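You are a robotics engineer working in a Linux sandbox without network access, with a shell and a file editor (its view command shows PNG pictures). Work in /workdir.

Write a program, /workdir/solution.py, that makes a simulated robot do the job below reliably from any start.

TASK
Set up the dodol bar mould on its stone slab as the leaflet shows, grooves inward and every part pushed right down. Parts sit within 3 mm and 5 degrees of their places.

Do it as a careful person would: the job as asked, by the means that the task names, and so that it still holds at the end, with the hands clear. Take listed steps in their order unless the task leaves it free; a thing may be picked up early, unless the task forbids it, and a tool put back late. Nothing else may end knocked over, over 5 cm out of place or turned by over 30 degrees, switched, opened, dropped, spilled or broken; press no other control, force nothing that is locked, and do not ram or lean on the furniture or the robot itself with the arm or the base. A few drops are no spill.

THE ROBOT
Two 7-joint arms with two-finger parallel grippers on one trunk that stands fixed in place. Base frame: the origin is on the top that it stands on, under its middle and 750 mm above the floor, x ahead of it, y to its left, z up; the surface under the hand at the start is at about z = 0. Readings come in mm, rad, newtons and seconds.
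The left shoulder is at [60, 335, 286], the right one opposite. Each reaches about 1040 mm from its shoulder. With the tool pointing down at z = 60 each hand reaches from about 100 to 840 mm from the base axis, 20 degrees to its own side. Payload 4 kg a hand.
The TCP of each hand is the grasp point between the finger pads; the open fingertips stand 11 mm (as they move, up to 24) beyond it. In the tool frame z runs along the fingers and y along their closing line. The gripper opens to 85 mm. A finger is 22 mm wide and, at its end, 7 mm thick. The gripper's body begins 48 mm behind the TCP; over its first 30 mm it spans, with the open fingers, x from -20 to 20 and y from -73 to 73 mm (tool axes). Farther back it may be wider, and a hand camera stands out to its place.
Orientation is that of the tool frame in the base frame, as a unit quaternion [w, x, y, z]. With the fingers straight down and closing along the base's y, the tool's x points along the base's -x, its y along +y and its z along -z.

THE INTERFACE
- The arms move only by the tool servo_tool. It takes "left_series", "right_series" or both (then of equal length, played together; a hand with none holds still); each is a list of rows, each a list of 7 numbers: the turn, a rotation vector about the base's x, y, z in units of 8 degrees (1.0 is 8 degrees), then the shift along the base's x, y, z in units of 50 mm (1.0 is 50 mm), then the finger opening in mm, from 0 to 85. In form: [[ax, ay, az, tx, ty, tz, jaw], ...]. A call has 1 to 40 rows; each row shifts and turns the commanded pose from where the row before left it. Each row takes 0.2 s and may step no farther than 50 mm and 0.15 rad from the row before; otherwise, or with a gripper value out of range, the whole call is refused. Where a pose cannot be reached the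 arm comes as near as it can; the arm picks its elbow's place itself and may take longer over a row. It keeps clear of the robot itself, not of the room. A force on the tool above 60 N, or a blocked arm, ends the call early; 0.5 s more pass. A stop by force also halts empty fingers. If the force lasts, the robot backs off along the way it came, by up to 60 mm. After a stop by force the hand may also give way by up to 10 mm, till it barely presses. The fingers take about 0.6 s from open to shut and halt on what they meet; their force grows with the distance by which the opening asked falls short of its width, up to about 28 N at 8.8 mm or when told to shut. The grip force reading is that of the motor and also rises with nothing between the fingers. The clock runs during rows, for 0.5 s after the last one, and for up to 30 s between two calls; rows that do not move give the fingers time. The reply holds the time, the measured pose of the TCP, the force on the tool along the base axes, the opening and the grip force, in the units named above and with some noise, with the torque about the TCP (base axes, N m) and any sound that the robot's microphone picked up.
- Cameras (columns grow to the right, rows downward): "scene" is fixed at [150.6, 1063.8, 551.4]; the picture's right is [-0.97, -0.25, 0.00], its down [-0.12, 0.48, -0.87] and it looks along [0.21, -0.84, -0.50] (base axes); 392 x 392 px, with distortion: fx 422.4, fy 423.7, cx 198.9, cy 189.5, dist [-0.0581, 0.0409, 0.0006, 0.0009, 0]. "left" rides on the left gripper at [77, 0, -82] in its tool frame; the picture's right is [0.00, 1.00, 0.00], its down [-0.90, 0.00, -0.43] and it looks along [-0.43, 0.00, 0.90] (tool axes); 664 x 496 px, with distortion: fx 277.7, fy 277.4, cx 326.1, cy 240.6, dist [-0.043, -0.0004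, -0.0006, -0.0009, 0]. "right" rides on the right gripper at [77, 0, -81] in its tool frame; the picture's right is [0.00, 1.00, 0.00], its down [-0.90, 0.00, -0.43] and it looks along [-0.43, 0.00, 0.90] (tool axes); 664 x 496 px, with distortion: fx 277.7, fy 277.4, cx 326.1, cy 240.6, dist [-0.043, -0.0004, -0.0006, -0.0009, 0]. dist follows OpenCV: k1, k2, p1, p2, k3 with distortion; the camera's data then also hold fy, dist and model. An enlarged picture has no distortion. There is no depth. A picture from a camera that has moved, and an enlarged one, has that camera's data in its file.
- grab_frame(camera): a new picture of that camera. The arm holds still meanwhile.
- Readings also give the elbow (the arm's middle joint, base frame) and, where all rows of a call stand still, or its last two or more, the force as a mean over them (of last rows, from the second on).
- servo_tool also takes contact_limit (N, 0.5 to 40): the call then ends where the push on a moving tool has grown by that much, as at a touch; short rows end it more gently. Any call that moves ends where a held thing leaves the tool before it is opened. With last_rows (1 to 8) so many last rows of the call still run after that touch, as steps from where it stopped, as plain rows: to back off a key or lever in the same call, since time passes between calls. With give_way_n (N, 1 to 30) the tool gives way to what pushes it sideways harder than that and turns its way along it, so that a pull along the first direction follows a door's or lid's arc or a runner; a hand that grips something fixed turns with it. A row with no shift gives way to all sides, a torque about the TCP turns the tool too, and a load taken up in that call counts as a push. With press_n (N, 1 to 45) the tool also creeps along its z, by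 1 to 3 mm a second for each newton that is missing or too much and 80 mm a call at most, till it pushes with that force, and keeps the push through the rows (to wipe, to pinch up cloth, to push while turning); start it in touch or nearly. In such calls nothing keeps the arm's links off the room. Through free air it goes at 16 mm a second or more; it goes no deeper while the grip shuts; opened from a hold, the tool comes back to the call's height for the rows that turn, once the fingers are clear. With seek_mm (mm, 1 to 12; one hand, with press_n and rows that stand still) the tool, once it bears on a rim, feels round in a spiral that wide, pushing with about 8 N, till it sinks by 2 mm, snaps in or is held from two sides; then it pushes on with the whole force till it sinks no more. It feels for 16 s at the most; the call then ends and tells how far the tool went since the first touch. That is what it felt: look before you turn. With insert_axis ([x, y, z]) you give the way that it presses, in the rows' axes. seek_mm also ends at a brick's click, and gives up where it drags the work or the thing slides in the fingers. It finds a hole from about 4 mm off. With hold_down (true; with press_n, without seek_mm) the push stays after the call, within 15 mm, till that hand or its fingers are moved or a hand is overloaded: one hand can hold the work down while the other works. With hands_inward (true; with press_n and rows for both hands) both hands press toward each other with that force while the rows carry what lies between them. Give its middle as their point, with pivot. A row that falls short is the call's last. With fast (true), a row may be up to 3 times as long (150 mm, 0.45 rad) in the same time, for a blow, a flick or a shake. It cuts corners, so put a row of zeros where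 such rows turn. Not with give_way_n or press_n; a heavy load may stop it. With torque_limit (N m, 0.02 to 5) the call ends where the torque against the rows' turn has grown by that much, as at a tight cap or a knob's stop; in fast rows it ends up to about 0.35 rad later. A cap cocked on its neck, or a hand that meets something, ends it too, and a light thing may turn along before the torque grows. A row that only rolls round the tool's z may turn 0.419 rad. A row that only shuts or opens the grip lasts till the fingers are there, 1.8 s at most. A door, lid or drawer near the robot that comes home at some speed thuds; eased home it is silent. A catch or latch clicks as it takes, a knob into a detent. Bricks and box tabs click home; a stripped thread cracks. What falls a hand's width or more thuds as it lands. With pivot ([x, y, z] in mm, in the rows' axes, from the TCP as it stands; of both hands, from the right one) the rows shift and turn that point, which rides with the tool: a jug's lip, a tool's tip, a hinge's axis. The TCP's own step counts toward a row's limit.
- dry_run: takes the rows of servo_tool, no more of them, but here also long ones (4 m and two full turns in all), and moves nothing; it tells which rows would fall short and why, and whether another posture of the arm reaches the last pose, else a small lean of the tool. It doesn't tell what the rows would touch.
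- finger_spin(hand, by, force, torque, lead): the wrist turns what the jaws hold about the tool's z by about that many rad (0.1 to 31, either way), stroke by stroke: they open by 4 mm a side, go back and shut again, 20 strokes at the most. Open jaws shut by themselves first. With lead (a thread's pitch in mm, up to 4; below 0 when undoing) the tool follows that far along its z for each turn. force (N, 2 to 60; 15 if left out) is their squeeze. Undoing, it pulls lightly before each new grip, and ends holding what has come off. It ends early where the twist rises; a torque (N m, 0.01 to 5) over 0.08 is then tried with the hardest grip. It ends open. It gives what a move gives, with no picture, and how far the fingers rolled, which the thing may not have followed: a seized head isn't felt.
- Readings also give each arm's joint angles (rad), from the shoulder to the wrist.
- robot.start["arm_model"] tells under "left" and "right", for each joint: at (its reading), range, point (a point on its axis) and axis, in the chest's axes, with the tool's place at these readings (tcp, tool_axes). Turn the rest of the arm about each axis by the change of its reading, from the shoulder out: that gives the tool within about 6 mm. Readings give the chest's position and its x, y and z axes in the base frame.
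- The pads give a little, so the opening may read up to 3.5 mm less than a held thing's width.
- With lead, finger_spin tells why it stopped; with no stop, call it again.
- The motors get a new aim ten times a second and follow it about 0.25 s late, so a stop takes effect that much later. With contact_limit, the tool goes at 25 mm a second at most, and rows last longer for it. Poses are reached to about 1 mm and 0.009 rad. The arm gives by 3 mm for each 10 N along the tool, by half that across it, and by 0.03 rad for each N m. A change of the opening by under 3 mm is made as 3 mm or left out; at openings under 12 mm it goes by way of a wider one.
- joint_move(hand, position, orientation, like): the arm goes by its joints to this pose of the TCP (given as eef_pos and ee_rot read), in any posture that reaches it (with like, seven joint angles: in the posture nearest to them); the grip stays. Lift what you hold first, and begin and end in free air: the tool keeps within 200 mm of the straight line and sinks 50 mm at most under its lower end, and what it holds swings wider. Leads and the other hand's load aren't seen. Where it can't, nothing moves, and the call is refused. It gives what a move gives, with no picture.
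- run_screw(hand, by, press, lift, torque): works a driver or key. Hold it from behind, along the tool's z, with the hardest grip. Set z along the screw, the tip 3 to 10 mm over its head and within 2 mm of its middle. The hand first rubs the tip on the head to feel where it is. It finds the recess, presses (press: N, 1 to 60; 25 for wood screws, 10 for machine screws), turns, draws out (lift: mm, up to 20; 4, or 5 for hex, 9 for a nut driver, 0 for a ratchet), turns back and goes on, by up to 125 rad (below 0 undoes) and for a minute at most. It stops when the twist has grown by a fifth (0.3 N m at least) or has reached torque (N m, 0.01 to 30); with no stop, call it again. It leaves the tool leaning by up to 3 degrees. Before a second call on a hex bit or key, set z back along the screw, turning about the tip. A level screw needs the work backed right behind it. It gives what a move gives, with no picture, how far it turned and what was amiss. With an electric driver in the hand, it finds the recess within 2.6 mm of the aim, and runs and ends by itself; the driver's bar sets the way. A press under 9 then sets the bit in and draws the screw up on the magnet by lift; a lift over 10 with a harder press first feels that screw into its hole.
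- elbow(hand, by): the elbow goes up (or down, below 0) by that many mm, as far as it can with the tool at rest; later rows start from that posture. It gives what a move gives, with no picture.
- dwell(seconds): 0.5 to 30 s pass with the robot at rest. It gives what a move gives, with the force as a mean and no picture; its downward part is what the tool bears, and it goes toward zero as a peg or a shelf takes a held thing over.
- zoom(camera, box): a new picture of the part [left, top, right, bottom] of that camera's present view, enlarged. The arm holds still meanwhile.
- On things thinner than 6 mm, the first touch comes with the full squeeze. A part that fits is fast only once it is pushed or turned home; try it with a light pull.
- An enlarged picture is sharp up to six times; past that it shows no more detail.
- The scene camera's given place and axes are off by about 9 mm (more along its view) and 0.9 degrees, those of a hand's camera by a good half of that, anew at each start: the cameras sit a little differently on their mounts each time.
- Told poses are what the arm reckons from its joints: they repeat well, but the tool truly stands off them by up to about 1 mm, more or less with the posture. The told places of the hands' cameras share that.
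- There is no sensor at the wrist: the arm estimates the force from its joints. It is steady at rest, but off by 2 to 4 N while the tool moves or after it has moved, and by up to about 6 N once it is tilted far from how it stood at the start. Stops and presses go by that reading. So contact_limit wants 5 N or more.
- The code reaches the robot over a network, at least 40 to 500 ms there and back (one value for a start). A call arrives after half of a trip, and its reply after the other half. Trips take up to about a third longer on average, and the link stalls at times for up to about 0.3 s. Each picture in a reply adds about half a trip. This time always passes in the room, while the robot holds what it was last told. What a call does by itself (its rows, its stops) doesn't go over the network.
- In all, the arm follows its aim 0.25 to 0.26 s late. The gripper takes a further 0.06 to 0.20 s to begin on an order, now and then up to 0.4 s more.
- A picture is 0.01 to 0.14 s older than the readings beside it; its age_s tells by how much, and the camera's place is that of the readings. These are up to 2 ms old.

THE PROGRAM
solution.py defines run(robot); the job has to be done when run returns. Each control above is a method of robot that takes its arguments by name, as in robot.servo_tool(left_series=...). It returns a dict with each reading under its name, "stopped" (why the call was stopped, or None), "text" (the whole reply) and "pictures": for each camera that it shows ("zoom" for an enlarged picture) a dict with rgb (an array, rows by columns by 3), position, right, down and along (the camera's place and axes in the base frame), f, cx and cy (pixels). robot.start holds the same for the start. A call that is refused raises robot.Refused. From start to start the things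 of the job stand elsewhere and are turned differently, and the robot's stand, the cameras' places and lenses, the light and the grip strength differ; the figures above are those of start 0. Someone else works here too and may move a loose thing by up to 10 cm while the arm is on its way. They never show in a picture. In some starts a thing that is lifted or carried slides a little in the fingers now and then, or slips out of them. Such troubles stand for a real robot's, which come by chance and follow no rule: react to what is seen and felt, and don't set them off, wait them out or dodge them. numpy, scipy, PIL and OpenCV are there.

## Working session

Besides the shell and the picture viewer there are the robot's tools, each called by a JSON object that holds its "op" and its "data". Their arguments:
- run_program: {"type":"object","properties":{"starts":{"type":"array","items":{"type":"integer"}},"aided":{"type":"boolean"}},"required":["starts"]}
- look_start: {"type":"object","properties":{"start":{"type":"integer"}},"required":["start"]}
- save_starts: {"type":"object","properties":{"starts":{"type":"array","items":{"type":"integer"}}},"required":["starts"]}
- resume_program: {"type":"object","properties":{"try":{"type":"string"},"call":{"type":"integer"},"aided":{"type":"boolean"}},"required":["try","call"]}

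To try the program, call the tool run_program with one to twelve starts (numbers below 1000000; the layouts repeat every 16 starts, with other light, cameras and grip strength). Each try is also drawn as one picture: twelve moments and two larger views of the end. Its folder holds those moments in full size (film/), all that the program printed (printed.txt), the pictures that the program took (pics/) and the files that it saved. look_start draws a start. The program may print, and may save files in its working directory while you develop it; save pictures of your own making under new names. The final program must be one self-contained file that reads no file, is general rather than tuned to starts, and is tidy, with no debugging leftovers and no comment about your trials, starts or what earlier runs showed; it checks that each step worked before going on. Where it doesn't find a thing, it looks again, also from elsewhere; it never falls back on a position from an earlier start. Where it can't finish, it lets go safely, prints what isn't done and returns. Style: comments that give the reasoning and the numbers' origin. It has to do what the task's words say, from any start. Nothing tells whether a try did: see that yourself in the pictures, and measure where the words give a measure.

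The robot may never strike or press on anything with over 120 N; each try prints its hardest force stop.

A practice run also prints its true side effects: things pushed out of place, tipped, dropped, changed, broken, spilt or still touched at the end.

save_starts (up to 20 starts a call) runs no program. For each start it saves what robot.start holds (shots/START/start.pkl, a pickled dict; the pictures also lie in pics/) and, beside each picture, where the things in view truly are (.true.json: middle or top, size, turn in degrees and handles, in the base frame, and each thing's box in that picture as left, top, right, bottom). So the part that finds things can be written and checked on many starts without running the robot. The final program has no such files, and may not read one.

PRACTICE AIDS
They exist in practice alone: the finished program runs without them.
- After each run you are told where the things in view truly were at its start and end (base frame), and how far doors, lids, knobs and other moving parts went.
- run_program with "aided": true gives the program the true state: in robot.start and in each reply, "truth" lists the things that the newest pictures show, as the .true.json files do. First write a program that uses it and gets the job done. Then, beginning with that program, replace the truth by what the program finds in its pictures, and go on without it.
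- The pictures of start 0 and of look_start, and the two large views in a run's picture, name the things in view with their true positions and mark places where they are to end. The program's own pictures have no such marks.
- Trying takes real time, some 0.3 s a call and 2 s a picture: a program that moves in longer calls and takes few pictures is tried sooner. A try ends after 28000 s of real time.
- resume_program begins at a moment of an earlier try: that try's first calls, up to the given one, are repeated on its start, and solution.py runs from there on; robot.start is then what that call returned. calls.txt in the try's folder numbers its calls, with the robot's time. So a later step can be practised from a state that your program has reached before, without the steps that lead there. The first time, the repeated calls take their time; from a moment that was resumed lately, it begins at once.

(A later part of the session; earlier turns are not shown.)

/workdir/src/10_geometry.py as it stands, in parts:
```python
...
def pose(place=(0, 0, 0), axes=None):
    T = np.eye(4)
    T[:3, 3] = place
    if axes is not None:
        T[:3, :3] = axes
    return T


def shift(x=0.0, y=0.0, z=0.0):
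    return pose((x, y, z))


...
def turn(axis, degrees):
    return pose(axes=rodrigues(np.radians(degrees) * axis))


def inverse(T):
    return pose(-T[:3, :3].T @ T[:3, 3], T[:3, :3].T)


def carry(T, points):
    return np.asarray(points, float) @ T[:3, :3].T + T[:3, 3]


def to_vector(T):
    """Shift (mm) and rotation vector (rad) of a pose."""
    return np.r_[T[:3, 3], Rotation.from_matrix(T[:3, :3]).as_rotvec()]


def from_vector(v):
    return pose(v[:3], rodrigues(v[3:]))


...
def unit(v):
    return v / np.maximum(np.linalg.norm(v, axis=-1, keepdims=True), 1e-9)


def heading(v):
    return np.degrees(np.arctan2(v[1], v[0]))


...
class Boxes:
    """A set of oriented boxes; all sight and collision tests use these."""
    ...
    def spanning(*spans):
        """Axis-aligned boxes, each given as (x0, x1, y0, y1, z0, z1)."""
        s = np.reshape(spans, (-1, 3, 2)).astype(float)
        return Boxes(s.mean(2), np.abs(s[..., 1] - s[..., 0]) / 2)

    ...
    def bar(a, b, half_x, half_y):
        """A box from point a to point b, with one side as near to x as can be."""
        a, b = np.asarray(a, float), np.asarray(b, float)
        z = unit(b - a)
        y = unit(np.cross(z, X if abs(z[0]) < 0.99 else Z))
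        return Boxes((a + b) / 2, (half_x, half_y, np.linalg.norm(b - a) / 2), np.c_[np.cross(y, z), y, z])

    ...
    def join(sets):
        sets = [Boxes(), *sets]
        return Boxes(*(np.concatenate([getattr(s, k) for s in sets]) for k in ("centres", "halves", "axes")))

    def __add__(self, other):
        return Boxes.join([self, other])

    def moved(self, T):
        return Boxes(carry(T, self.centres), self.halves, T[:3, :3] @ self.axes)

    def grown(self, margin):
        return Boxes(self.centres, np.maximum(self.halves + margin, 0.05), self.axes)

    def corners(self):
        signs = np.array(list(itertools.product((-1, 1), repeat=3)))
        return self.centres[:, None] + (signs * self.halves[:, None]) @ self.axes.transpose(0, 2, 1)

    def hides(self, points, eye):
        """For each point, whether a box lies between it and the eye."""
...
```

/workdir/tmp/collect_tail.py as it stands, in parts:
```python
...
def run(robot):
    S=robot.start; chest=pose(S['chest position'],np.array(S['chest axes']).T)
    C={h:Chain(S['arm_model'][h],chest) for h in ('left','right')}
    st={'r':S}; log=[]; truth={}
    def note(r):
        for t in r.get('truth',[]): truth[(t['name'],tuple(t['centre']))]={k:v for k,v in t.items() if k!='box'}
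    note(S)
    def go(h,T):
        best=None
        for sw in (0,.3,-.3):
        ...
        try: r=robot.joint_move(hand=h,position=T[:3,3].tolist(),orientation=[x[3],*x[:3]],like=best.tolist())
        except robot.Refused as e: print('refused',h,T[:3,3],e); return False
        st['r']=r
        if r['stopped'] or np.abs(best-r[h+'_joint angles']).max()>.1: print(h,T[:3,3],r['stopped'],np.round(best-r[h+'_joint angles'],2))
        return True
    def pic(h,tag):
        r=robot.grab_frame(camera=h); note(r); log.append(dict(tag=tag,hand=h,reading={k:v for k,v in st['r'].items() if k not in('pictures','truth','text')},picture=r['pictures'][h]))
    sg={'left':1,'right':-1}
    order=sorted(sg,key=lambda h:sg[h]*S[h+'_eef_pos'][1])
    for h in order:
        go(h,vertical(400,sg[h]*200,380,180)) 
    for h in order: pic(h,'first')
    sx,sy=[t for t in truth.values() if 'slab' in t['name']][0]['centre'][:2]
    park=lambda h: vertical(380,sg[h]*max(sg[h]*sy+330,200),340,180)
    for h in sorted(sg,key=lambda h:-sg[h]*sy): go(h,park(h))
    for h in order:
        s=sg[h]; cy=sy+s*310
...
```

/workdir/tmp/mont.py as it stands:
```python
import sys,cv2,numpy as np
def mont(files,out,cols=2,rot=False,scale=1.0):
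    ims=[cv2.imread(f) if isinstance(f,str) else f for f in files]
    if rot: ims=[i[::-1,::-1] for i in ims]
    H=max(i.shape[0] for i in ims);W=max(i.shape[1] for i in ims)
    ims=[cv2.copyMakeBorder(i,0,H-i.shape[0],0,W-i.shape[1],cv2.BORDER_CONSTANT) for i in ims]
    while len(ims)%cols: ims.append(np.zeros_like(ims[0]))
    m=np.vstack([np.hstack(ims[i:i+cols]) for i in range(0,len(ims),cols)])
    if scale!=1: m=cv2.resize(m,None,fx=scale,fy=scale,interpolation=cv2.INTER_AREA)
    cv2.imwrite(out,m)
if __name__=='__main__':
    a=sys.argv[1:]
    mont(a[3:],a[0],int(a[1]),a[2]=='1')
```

View /workdir/tmp/a.png

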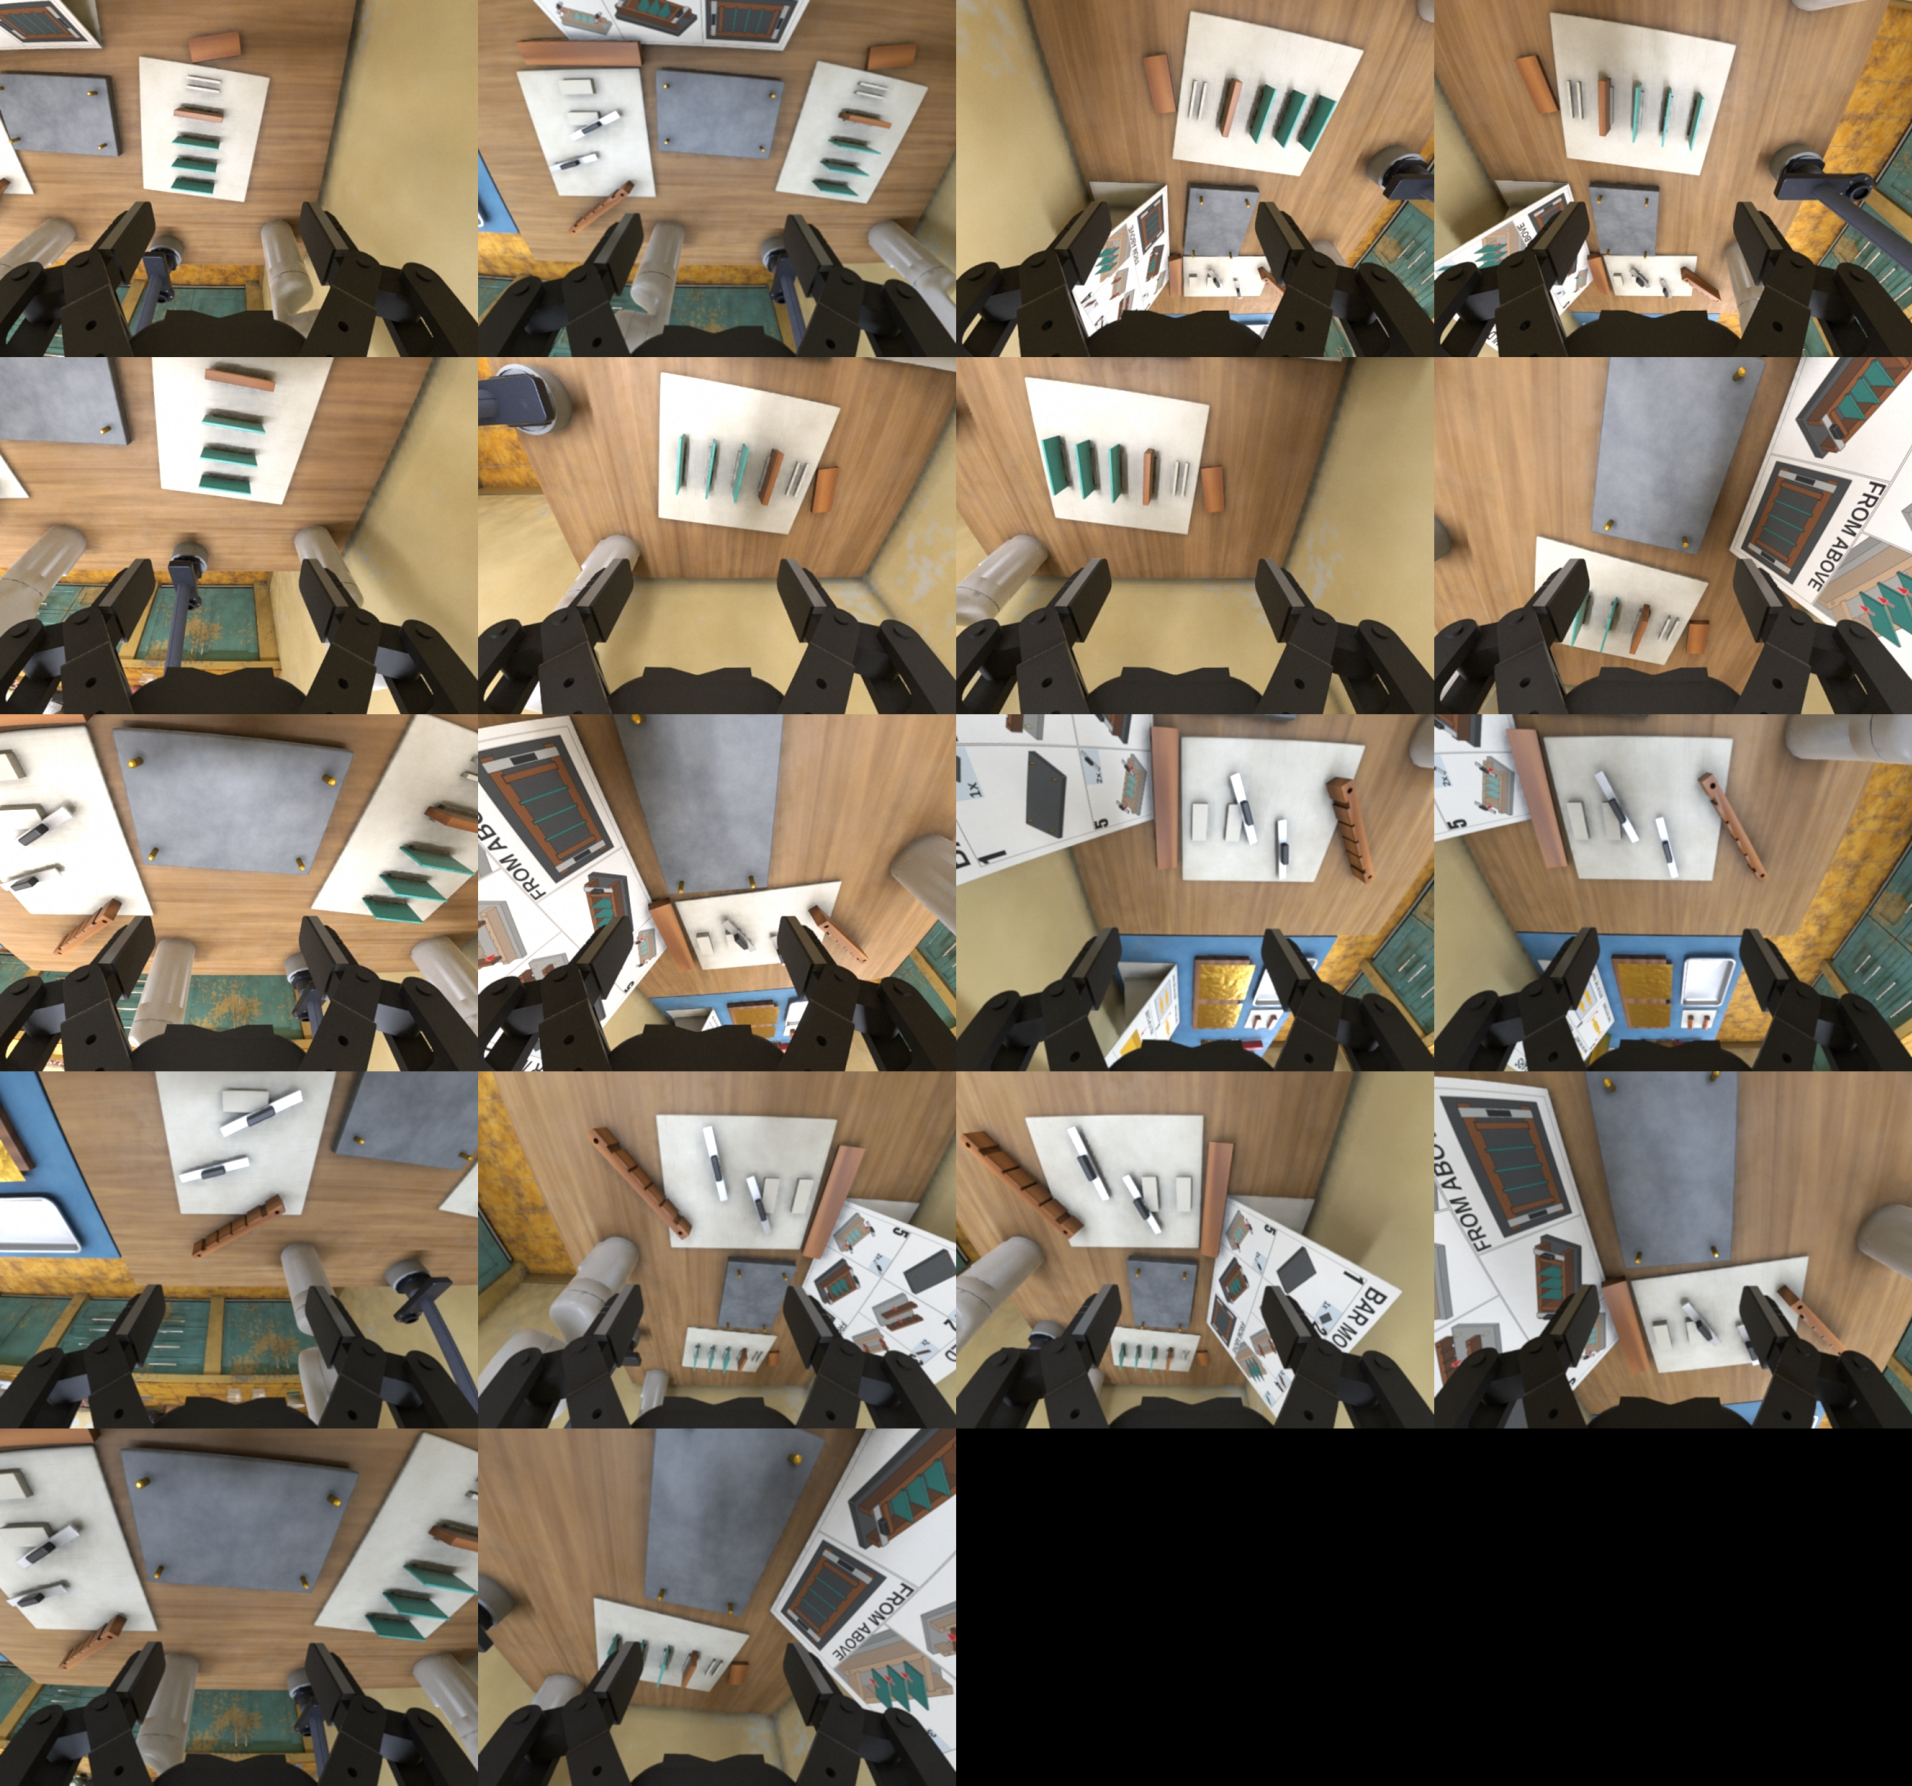

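```bash
cd /workdir && cat > src/20_shapes.py <<'EOF'
# ---------------------------------------------------------------------------
# The things. Sizes are measured in enlarged pictures, places in the leaflet's
# view from above. In a part's frame x is its length, y its thickness, z up.
# ---------------------------------------------------------------------------
SLAB_TOP = 25.0        # above the table
PIN_X, PIN_Y = 106.0, 55.0
PIN_LENGTH = 26.0
RAIL_HEIGHT = 42.0
END_X = 82.0           # wide grooves, 13 mm for a board of 12
DIVIDER_X = 39.0       # narrow grooves, 5 mm for a divider of 4
PEG_LENGTH = 12.0
TRAY_TOP = 8.0         # the white boards that the parts come on


class Shape:
    """Solid boxes, and points along the edges that show in a picture."""

    SPACING = 1.5

    def __init__(self):
        self.solid, self.core, self.rows = Boxes(), Boxes(), []

    def edge(self, a, b, normals, widths, radius=0.0, side=0):
        """A straight edge between two faces; a and b lie on the axis of its rounding."""
        a, b = np.array(a, float), np.array(b, float)
        length = np.linalg.norm(b - a)
        margin = min(1.5, length / 3)  # corners pull the edge search off
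        count = max(1, round((length - 2 * margin) / self.SPACING))
        for s in margin + (np.arange(count) + 0.5) * (length - 2 * margin) / count:
            self.rows.append([*(a + (b - a) * s / length), *unit(b - a), *normals[0], *normals[1], *widths, radius, side])

    def block(self, span, radius=0.0):
        """The solid of a box. Its core is a little smaller, so as not to hide its own edges."""
        self.solid += Boxes.spanning(span)
        self.core += Boxes.spanning(span).grown(-0.3 - 0.3 * radius)

    def box(self, span, radius, bottom=True):
        self.block(span, radius)
        middle, half = self.solid.centres[-1], self.solid.halves[-1]
        for k, i, j in ((0, 1, 2), (1, 0, 2), (2, 0, 1)):
            for si, sj in itertools.product((-1, 1), repeat=2):
                if j == 2 and sj < 0 and not bottom:
                    continue
                ni, nj, along = si * np.eye(3)[i], sj * np.eye(3)[j], np.eye(3)[k] * (half[k] - radius)
                at = middle + (ni + nj) * (half - radius)
                self.edge(at - along, at + along, (ni, nj), (2 * half[j], 2 * half[i]), radius)
        return self

    def rim(self, centre, radius, face, width, inward):
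        """The circle where a flat face meets the wall of a hole or a peg."""
        for angle in np.linspace(0, 2 * np.pi, round(2 * np.pi * radius / self.SPACING), endpoint=False):
            out = np.array([np.cos(angle), np.sin(angle), 0])
            self.rows.append([*(centre + radius * out), *np.cross(Z, out), *face, *(-out if inward else out),
                              width, width, 0, 0])

    def peg(self, x, y, foot, tip, radius):
        """An upright pin with a 2 mm chamfer at its tip."""
        way = np.sign(tip - foot)
        self.solid += Boxes.spanning((x - radius, x + radius, y - radius, y + radius, foot, tip))
        self.core += Boxes(self.solid.centres[-1], self.solid.halves[-1] * [0.55, 0.55, 0.9])
        for side in (-1, 1):
            self.edge((x, y, foot), (x, y, tip - 2 * way), (0 * Z, 0 * Z), (0, 0), radius, side)

    def finish(self):
        rows = np.array(self.rows)
        self.points, self.tangents = rows[:, 0:3], rows[:, 3:6]
        self.normals = rows[:, 6:12].reshape(-1, 2, 3)
        self.widths, self.radii, self.sides = rows[:, 12:14], rows[:, 14], rows[:, 15]
        self.ranks = np.arange(len(rows)) * 0.618034 % 1  # any cut of these ranks thins the points evenly
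        self.half = np.abs(self.solid.corners()).max((0, 1))
        return self


def rail_shape():
    """240 x 20 x 42 mm, with grooves 5 mm deep on its +y side and a 9 mm hole through each end."""
    shape, h = Shape(), RAIL_HEIGHT / 2
    grooves = [(END_X, 6.5), (DIVIDER_X, 2.5), (0, 2.5), (-DIVIDER_X, 2.5), (-END_X, 6.5)]
    cuts = [120, *(x + s * w for x, w in grooves for s in (1, -1)), -120]
    shape.block((-120, 120, -10, 5, -h, h))
    outline = [(-120, -10), (120, -10)]
    for a, b in zip(cuts[::2], cuts[1::2]):
        shape.block((b, a, 3, 10, -h, h))
        outline += [(a, 5), (a, 10), (b, 10), (b, 5)]
    outline = np.array([(x, y, 0.0) for x, y in outline[:2] + outline[3:-1]])
    sides = np.roll(outline, -1, 0) - outline
    lengths, normals = np.linalg.norm(sides, axis=1), np.cross(unit(sides), Z)
    for i, (a, side) in enumerate(zip(outline, sides)):
        for up in (Z, -Z):
            shape.edge(a + h * up, a + side + h * up, (up, normals[i]), (15, RAIL_HEIGHT))
        if np.cross(sides[i - 1], side)[2] > 0:  # the inner corners of a groove lie in the dark
            shape.edge(a - h * Z, a + h * Z, (normals[i - 1], normals[i]), (lengths[i - 1], lengths[i]))
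    for x, up in itertools.product((-PIN_X, PIN_X), (Z, -Z)):
        shape.rim(x * X + h * up, 4.5, up, 6, inward=True)
    return shape.finish()


def clip_shape():
    """A steel strip with two pegs below and a black grip on top; the origin is mid-height."""
    shape = Shape().box((-66, 66, -8, 8, -5, -1), 0.5).box((-22, 22, -6, 6, -1, 17), 2.5, bottom=False)
    for x in (-PIN_Y, PIN_Y):
        shape.peg(x, 0, -5, -5 - PEG_LENGTH, 4)
    return shape.finish()


def slab_shape():
    """The origin is the middle of the top face."""
    shape = Shape().box((-130, 130, -85, 85, -SLAB_TOP, 0), 2, bottom=False)
    for x, y in itertools.product((-PIN_X, PIN_X), (-PIN_Y, PIN_Y)):
        shape.peg(x, y, 0, PIN_LENGTH, 4)
    return shape.finish()


def tray_shape(rests=()):
    """A parts board; the origin is the middle of its top face."""
    shape = Shape().box((-155, 155, -135, 135, -TRAY_TOP, 0), 2, bottom=False)
    for x, half_x, half_y, height in rests:
        shape.box((x - half_x, x + half_x, -half_y, half_y, 0, height), 0.5, bottom=False)
    return shape.finish()


SHAPES = {
    "rail": rail_shape(),
    "end board": Shape().box((-49.5, 49.5, -6, 6, -21, 21), 0.8).finish(),
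    "divider": Shape().box((-49.5, 49.5, -2, 2, -26, 26), 0.8).finish(),
    "clip": clip_shape(),
    "slab": slab_shape(),
    "tray": tray_shape(),
}


def fingertip(opening):
    """How far the tips stand beyond the TCP. They swing on links of 57 mm: 11 mm open, 24 mm nearly shut."""
    return 24 - 57.15 * (1 - np.sqrt(1 - (opening / 114.3 - 0.094) ** 2))


def finger_boxes(opening):
    """Fingers and their linkage in the tool frame."""
    tip, h = fingertip(opening), opening / 2
    swing = np.radians(40.6) - np.arcsin(opening / 114.3 - 0.094) - 0.12
    crank = np.array([30.6 + 31.7 * np.cos(swing), -83.5 + 31.7 * np.sin(swing)])
    knuckle, elbow = (h + 7.5, tip - 44.5), (h + 25.5, tip - 51)
    bars = [((h + 3.75, tip), (h + 3.75, tip - 38), 11, 3.75), ((h + 6, tip - 12), (h + 11, tip - 48), 11, 5),
            ((h + 2, tip - 42), (h + 31, tip - 52), 14, 7), ((13, -77.5), knuckle, 19.5, 6),
            (elbow, crank, 14, 7), ((30.6, -83.5), crank + [5, 0], 12, 8)]
    return Boxes.join(Boxes.bar((0, s * a[0], a[1]), (0, s * b[0], b[1]), wide, thick)
                      for a, b, wide, thick in bars for s in (-1, 1))


# Palm, gripper body, wrist, and the cameras that stand out from them (tool frame).
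PALM = Boxes.spanning((-22, 22, -38, 38, -80, -62), (-34, 34, -42, 42, -145, -78))
WRIST = Boxes.spanning((-46, 46, -46, 46, -350, -145))
CAMERAS = Boxes.spanning((30, 100, -22, 22, -125, -72), (-65, -30, -22, 22, -115, -70))


EOF
cat > src/40_vision.py <<'EOF'
# ---------------------------------------------------------------------------
# Measuring: the models' edges are laid onto the edges in the pictures.
# ---------------------------------------------------------------------------
class Node:
    """A pose that a fit may adjust, given relative to its parent."""

    def __init__(self, local, parent=None):
        self.local, self.parent = local, parent

    def world(self):
        return self.local if self.parent is None else self.parent.world() @ self.local

    def lineage(self):
        return [(self, self.world())] + ([] if self.parent is None else self.parent.lineage())

    def hang_on(self, parent):
        """Ride on another parent (or on none) from now on, without moving."""
        self.local = self.world() if parent is None else inverse(parent.world()) @ self.world()
        self.parent = parent


class Thing(Node):
    def __init__(self, kind, local, parent=None):
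        super().__init__(local, parent)
        self.kind, self.shape = kind, SHAPES[kind]

    def solid(self):
        return self.shape.solid.moved(self.world())


class View:
    """A picture. station is the tool's pose when it was taken, mount the camera's pose on the tool."""

    def __init__(self, picture, station, mount, blockers):
        self.rgb = np.ascontiguousarray(picture["rgb"][..., :3])
        self.smooth = cv2.GaussianBlur(self.rgb.astype(np.float32), (0, 0), 0.8)
        self.focal = np.array([picture["f"], picture.get("fy", picture["f"])])
        self.centre = np.array([picture["cx"], picture["cy"]])
        self.lens = np.array(picture.get("dist", np.zeros(5)), float)
        self.size = np.array(self.rgb.shape[1::-1])
        self.station, self.mount, self.blockers = station, mount, blockers

    def camera(self):
        return self.station.world() @ self.mount.local

    def project(self, points):
        """Pixels and depths of base-frame points; those out of sight fall outside the picture."""
        p = carry(inverse(self.camera()), points)
        depth = np.maximum(p[..., 2], 1.0)
        x, y = np.clip(p[..., 0] / depth, -1.8, 1.8), np.clip(p[..., 1] / depth, -1.8, 1.8)
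        x[p[..., 2] < 20] = 1.8
        k1, k2, p1, p2, k3 = self.lens
        r2 = x * x + y * y
        radial = 1 + r2 * (k1 + r2 * (k2 + r2 * k3))
        lensed = np.stack([x * radial + 2 * p1 * x * y + p2 * (r2 + 2 * x * x),
                           y * radial + p1 * (r2 + 2 * y * y) + 2 * p2 * x * y], -1)
        return lensed * self.focal + self.centre, depth

    def inside(self, pixels, margin=0):
        return ((pixels >= margin) & (pixels <= self.size - 1 - margin)).all(-1)

    def sample(self, image, pixels):
        return cv2.remap(image, pixels.astype(np.float32), None, cv2.INTER_LINEAR, borderMode=cv2.BORDER_REPLICATE)


class Match:
    """The visible edge points of a thing in a view, each with the picture's edge nearest to it."""

    def __init__(self, view, thing, others, reach):
        self.view, self.thing = view, thing
        self.choose_points(others)
        if len(self.points):
            self.search(reach)

    def choose_points(self, others):
        view, shape, T = self.view, self.thing.shape, self.thing.world()
        eye = view.camera()[:3, 3]
        sight = carry(inverse(T), eye) - shape.points
        scale = view.focal[0] / np.linalg.norm(sight, axis=1)  # pixels per mm
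        sight = unit(sight)
        across = np.cross(shape.tangents, sight)
        facing = np.einsum("nkj,nj->nk", shape.normals, sight)
        spaced = shape.ranks < shape.SPACING * scale * np.linalg.norm(across, axis=1) / 5  # one in 5 pixels
        i = np.nonzero(spaced & ((facing > 0).any(1) | (shape.sides != 0)))[0]
        across, facing, scale, middle = unit(across[i]), facing[i], scale[i], unit(shape.normals[i].sum(1))
        # A rounded edge shows as its outline, or with both faces in sight as a crease on its middle.
        crease = (facing > 0).all(1)
        outward = across * np.where(shape.sides[i] != 0, shape.sides[i], np.sign((across * middle).sum(1)))[:, None]
        local = shape.points[i] + shape.radii[i, None] * np.where(crease[:, None], middle, outward)
        points = carry(T, local)
        pixels, _ = view.project(points)
        k = np.nonzero(view.inside(pixels, 5))[0]
        k = k[~(shape.core.moved(T) + others + view.blockers).hides(points[k], eye)]
        way = unit(view.project(points[k] + 0.1 * shape.tangents[i[k]] @ T[:3, :3].T)[0] - pixels[k])
        self.points, self.pixels, self.scale, self.crease = local[k], pixels[k], scale[k], crease[k]
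        self.way, self.normal = way, way[:, ::-1] * [-1, 1]
        # Doubt, in pixels: of the picture, of the model, of a crease's place on its
        # rounding, and of two edges that a narrow face brings close together.
        narrow = np.maximum(facing[k], 0) * shape.widths[i[k]] * self.scale[:, None]
        self.doubt = np.sqrt(0.3 ** 2 + self.scale ** 2 * (0.08 ** 2 + (0.5 * self.crease * shape.radii[i[k]]) ** 2)
                             + ((narrow * np.exp(-(narrow / 4) ** 2)) ** 2).sum(1))

    def search(self, reach):
        """Find the edge within reach (mm) across each point, to a fraction of a pixel."""
        self.reach = np.clip(reach * self.scale, 2.0, 30.0)
        most = int(self.reach.max()) + 3
        steps = np.arange(-most, most + 1.0)
        line = self.pixels[:, None] + steps[:, None] * self.normal[:, None]
        profile = sum(self.view.sample(self.view.smooth, line + s * self.way[:, None]) for s in (-1.5, 0, 1.5)) / 3
        slope = (profile[:, 2:] - profile[:, :-2]) / 2
        # Wood on the wooden table differs in tint rather than in brightness, so tint counts more.
        strength = np.sqrt((slope ** 2).mean(2) + 2 * (np.diff(slope, axis=2) ** 2).sum(2))
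        before, here, after = strength[:, :-2], strength[:, 1:-1], strength[:, 2:]
        steps = steps[2:-2]
        merit = np.sqrt(here) * np.exp(-(steps / self.reach[:, None]) ** 2)
        merit[(here < before) | (here <= after) | (np.abs(steps) > self.reach[:, None] + 0.5)] = 0
        at = np.arange(len(merit)), merit.argmax(1)
        bend = np.minimum(before[at] - 2 * here[at] + after[at], -1e-6)
        self.offset = steps[at[1]] + np.clip(0.5 * (before[at] - after[at]) / bend, -0.5, 0.5)
        # Grain and noise reach about 2.5 grey levels a pixel; a clear edge has 8 or more.
        self.trust = np.clip((here[at] - 2.5) / 5.5, 0, 1) * (merit[at] > 0)
        self.found = self.pixels + self.offset[:, None] * self.normal


def fit(views, things, free, reaches, around=()):
    """Adjust the free nodes till the things' edges lie on the pictures' edges.

    free maps each node to its doubt: three mm and three degrees about its present pose.
    reaches (mm) narrow the edge search round by round; the things in around only hide others.
    Returns the covariance of each free node.
    """
    slot = {node: slice(6 * i, 6 * i + 6) for i, node in enumerate(free)}
    begun = {node: node.local for node in free}
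    stiffness = np.concatenate([np.r_[d[:3], np.radians(d[3:])] for d in free.values()]) ** -2.0
    for reach in reaches:
        matches = match_all(views, things, around, reach)
        for width in (0.6, 0.35, 0.25):
            H = np.diag(stiffness)
            b = -stiffness * np.concatenate([to_vector(inverse(begun[n]) @ n.local) for n in free])
            for m in matches:
                camera = m.view.camera()
                points = carry(m.thing.world(), m.points)
                pixels, depth = m.view.project(points)
                miss = ((pixels - m.found) * m.normal).sum(1)
                ray = carry(inverse(camera), points)[:, :2] / depth[:, None]
                pull = np.c_[m.normal, -(m.normal * ray).sum(1)] @ camera[:3, :3].T * (m.view.focal[0] / depth)[:, None]
                J = np.zeros((len(miss), len(b)))
                for sign, line in ((1, m.thing.lineage()), (-1, m.view.station.lineage() + [(m.view.mount, camera)])):
                    for node, T in line:
                        if node in slot:
                            g = sign * pull @ T[:3, :3]
                            J[:, slot[node]] += np.c_[g, np.cross(carry(inverse(T), points), g)]
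                # Neighbouring points err together, so about eight of them count as one.
                cut = np.maximum(width * m.reach, 2 * m.doubt)
                weight = m.trust / m.doubt ** 2 / 8 / (1 + (miss / cut) ** 2) ** 2
                H += J.T @ (weight[:, None] * J)
                b -= J.T @ (weight * miss)
            step = np.linalg.solve(H, b)
            for node in free:
                node.local = node.local @ from_vector(step[slot[node]])
    covariance = np.linalg.inv(H)
    return {node: covariance[s, s] for node, s in slot.items()}


def match_all(views, things, around, reach):
    cores = {t: t.shape.core.moved(t.world()) for t in (*things, *around)}
    matches = []
    for thing in things:
        others = Boxes.join(c for t, c in cores.items() if t is not thing)
        matches += [Match(view, thing, others, reach) for view in views]
    return [m for m in matches if len(m.points)]


def support(views, thing, around=(), slack=0.4):
    """The share of a thing's visible edge points that lie on an edge (within slack mm), and their number."""
    matches = match_all(views, [thing], around, 2 * slack)
    if not matches:
        return 0.0, 0
    hits = np.concatenate([np.minimum(2 * m.trust, 1) * (np.abs(m.offset) < 0.6 + slack * m.scale + m.doubt)
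                           for m in matches])
    return hits.mean(), len(hits)


EOF
cat > tmp/dev.py <<'EOF'
import sys,pickle,time,glob
sys.path.insert(0,'/workdir/tmp')
from mont import mont
for f in sorted(glob.glob('/workdir/src/*.py')): exec(compile(open(f).read(),f,'exec'))
np.set_printoptions(precision=2,suppress=True,linewidth=170)
def qpose(r,h):
    q=r[h+'_ee_rot']; return pose(r[h+'_eef_pos'],Rotation.from_quat([*q[1:],q[0]]).as_matrix())
def cpose(p): return pose(p['position'],Rotation.from_matrix(np.c_[p['right'],p['down'],p['along']]).as_matrix())
NOM=pose((76.85,0,-81.4),np.c_[[0,1,0],[-np.cos(np.radians(25.5)),0,-np.sin(np.radians(25.5))],[-np.sin(np.radians(25.5)),0,np.cos(np.radians(25.5))]])
def mkview(pic,r,h,mounts,station=None):
    st=station or Node(cpose(pic)@inverse(NOM)); o='left' if h=='right' else 'right'
    bl=(finger_boxes(r[h+'_gripper_width'])+PALM).grown(3).moved(st.local)+(finger_boxes(r[o+'_gripper_width'])+PALM+WRIST+CAMERAS).grown(3).moved(qpose(r,o))
    bl+=Boxes.spanning((12,108,282,378,0,330),(12,108,-378,-282,0,330))
    v=View(pic,st,mounts[h],bl); v.hand=h; v.reading=r; return v
def load(s):
    D=pickle.load(open(f'/workdir/data/s{s}.pkl','rb')); mounts={h:Node(NOM.copy()) for h in('left','right')}
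    return D,mounts,[mkview(l['picture'],l['reading'],l['hand'],mounts) for l in D['log']]
def overlay(v,things,around=(),k=1,boxes=None,reach=1):
    im=cv2.resize(v.rgb[:,:,::-1],None,fx=k,fy=k,interpolation=cv2.INTER_CUBIC)
    P=lambda p:tuple(np.round(((p+.5)*k-.5)*8).astype(int).tolist())
    for m in match_all([v],things,around,reach):
        for p,o,t,d,sc in zip(m.pixels,m.offset,m.trust,m.doubt,m.scale):
            cv2.circle(im,P(p),8,(0,255,0) if t>.3 and abs(o)<.6+.2*sc else (0,0,255),-1,cv2.LINE_AA,3)
    if boxes is not None:
        for c in boxes.corners():
            for i in range(8):
                for b in (1,2,4):
                    if not i&b:
                        p,_=v.project(np.linspace(c[i],c[i|b],8))
                        for a,bb in zip(p,p[1:]):
                            if v.inside(a,-50) and v.inside(bb,-50): cv2.line(im,P(a),P(bb),(255,255,0),1,cv2.LINE_AA,3)
    return im
def desc(T):
    return f"[{T[0,3]:.1f} {T[1,3]:.1f} {T[2,3]:.1f}] yaw {heading(T[:3,0]):.1f} pitch {np.degrees(np.arcsin(T[2,0])):.1f} roll {np.degrees(np.arctan2(T[2,1],T[2,2])):.1f}"
KIND={'grooved side rail':'rail','end board':'end board','mould divider':'divider','tie clip':'clip','stone mould slab':'slab','bar mould parts board':'tray','bar mould leaflet':'leaflet'}
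EOF
cat > tmp/t1.py <<'EOF'
exec(open('/workdir/tmp/dev.py').read())
for s in (14,0,3,5):
    D,M,V=load(s)
    t=[t for t in D['truth'] if 'slab' in t['name']][0]
    slab=Thing('slab',shift(*t['centre'][:2],25)@turn(Z,t['yaw']))
    t0=time.time()
    free={slab:(2,2,.5,.1,.1,1),**{m:(5,5,5,1,1,1) for m in M.values()}}
    fit(V,[slab],free,(10,6,3))
    free.update({v.station:(.5,.5,.5,.05,.05,.05) for v in V})
    c=fit(V,[slab],free,(2,1,1))
    print(s,time.time()-t0,desc(slab.world()),t['centre'],t['yaw'],support(V,slab))
    for h,m in M.items():
        d=to_vector(m.local@inverse(NOM)); print('  ',h,m.local[:3,3]-NOM[:3,3],np.degrees(d[3:]),np.sqrt(np.diag(c[m]))*[1,1,1,57,57,57])
    print('  station rms',np.sqrt(np.mean([to_vector(inverse(cpose(l['picture'])@inverse(NOM))@v.station.local)**2 for l,v in zip(D['log'],V)],0))*[1,1,1,57,57,57])
    if s==14: mont([overlay(V[i],[slab],k=1.5,boxes=finger_boxes(85).__add__(PALM).moved(V[i].station.local)) for i in (8,16)],'tmp/a.png',2)
EOF
python3 tmp/t1.py
```

```text
14 0.3046107292175293 [304.3 -10.1 25.3] yaw 94.0 pitch -0.0 roll 0.0 [304.0, -11.0, 26.0] 94.0 (np.float32(0.9574474), 1493)
   left [4.5  1.05 2.62] [ 0.2  -0.23 -0.45] [0.57 0.61 0.5  0.07 0.07 0.06]
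   right [ 3.73  5.64 -2.8 ] [-0.16  0.32 -0.41] [0.59 0.63 0.5  0.07 0.08 0.06]
  station rms [0.07 0.17 0.16 0.01 0.01 0.01]
0 0.3277268409729004 [402.0 192.4 25.7] yaw -94.4 pitch 0.1 roll 0.0 [402.0, 192.0, 26.0] -94.0 (np.float32(0.9575815), 1375)
   left [ 1.7  -0.68 -2.18] [ 0.17  0.1  -0.54] [0.7  0.61 0.49 0.07 0.09 0.08]
   right [-6.99  4.82 -1.68] [-0.11  0.32 -0.14] [0.62 0.63 0.51 0.08 0.08 0.07]
  station rms [0.19 0.23 0.27 0.01 0.01 0.01]
3 0.3046400547027588 [376.0 -218.8 24.9] yaw 5.3 pitch -0.1 roll -0.1 [377.0, -220.0, 26.0] 5.0 (np.float32(0.95758), 1438)
   left [  0.98   1.71 -14.95] [-0.03 -0.    0.64] [0.56 0.61 0.5  0.07 0.07 0.06]
   right [ 3.21 -0.03  2.87] [ 0.19 -0.51  0.34] [0.62 0.6  0.49 0.07 0.08 0.07]
  station rms [0.16 0.23 0.19 0.01 0.01 0.01]
5 0.3548762798309326 [296.2 -57.7 25.2] yaw -97.6 pitch -0.0 roll -0.0 [296.0, -59.0, 26.0] -98.0 (np.float32(0.9473019), 1489)
   left [-2.96 -0.01 -4.51] [-0.25  0.55  0.08] [0.58 0.64 0.5  0.08 0.07 0.06]
   right [ 1.45 -4.53 -2.76] [-0.03 -0.26  0.4 ] [0.6  0.61 0.49 0.07 0.08 0.07]
  station rms [0.15 0.2  0.22 0.01 0.01 0.01]
```

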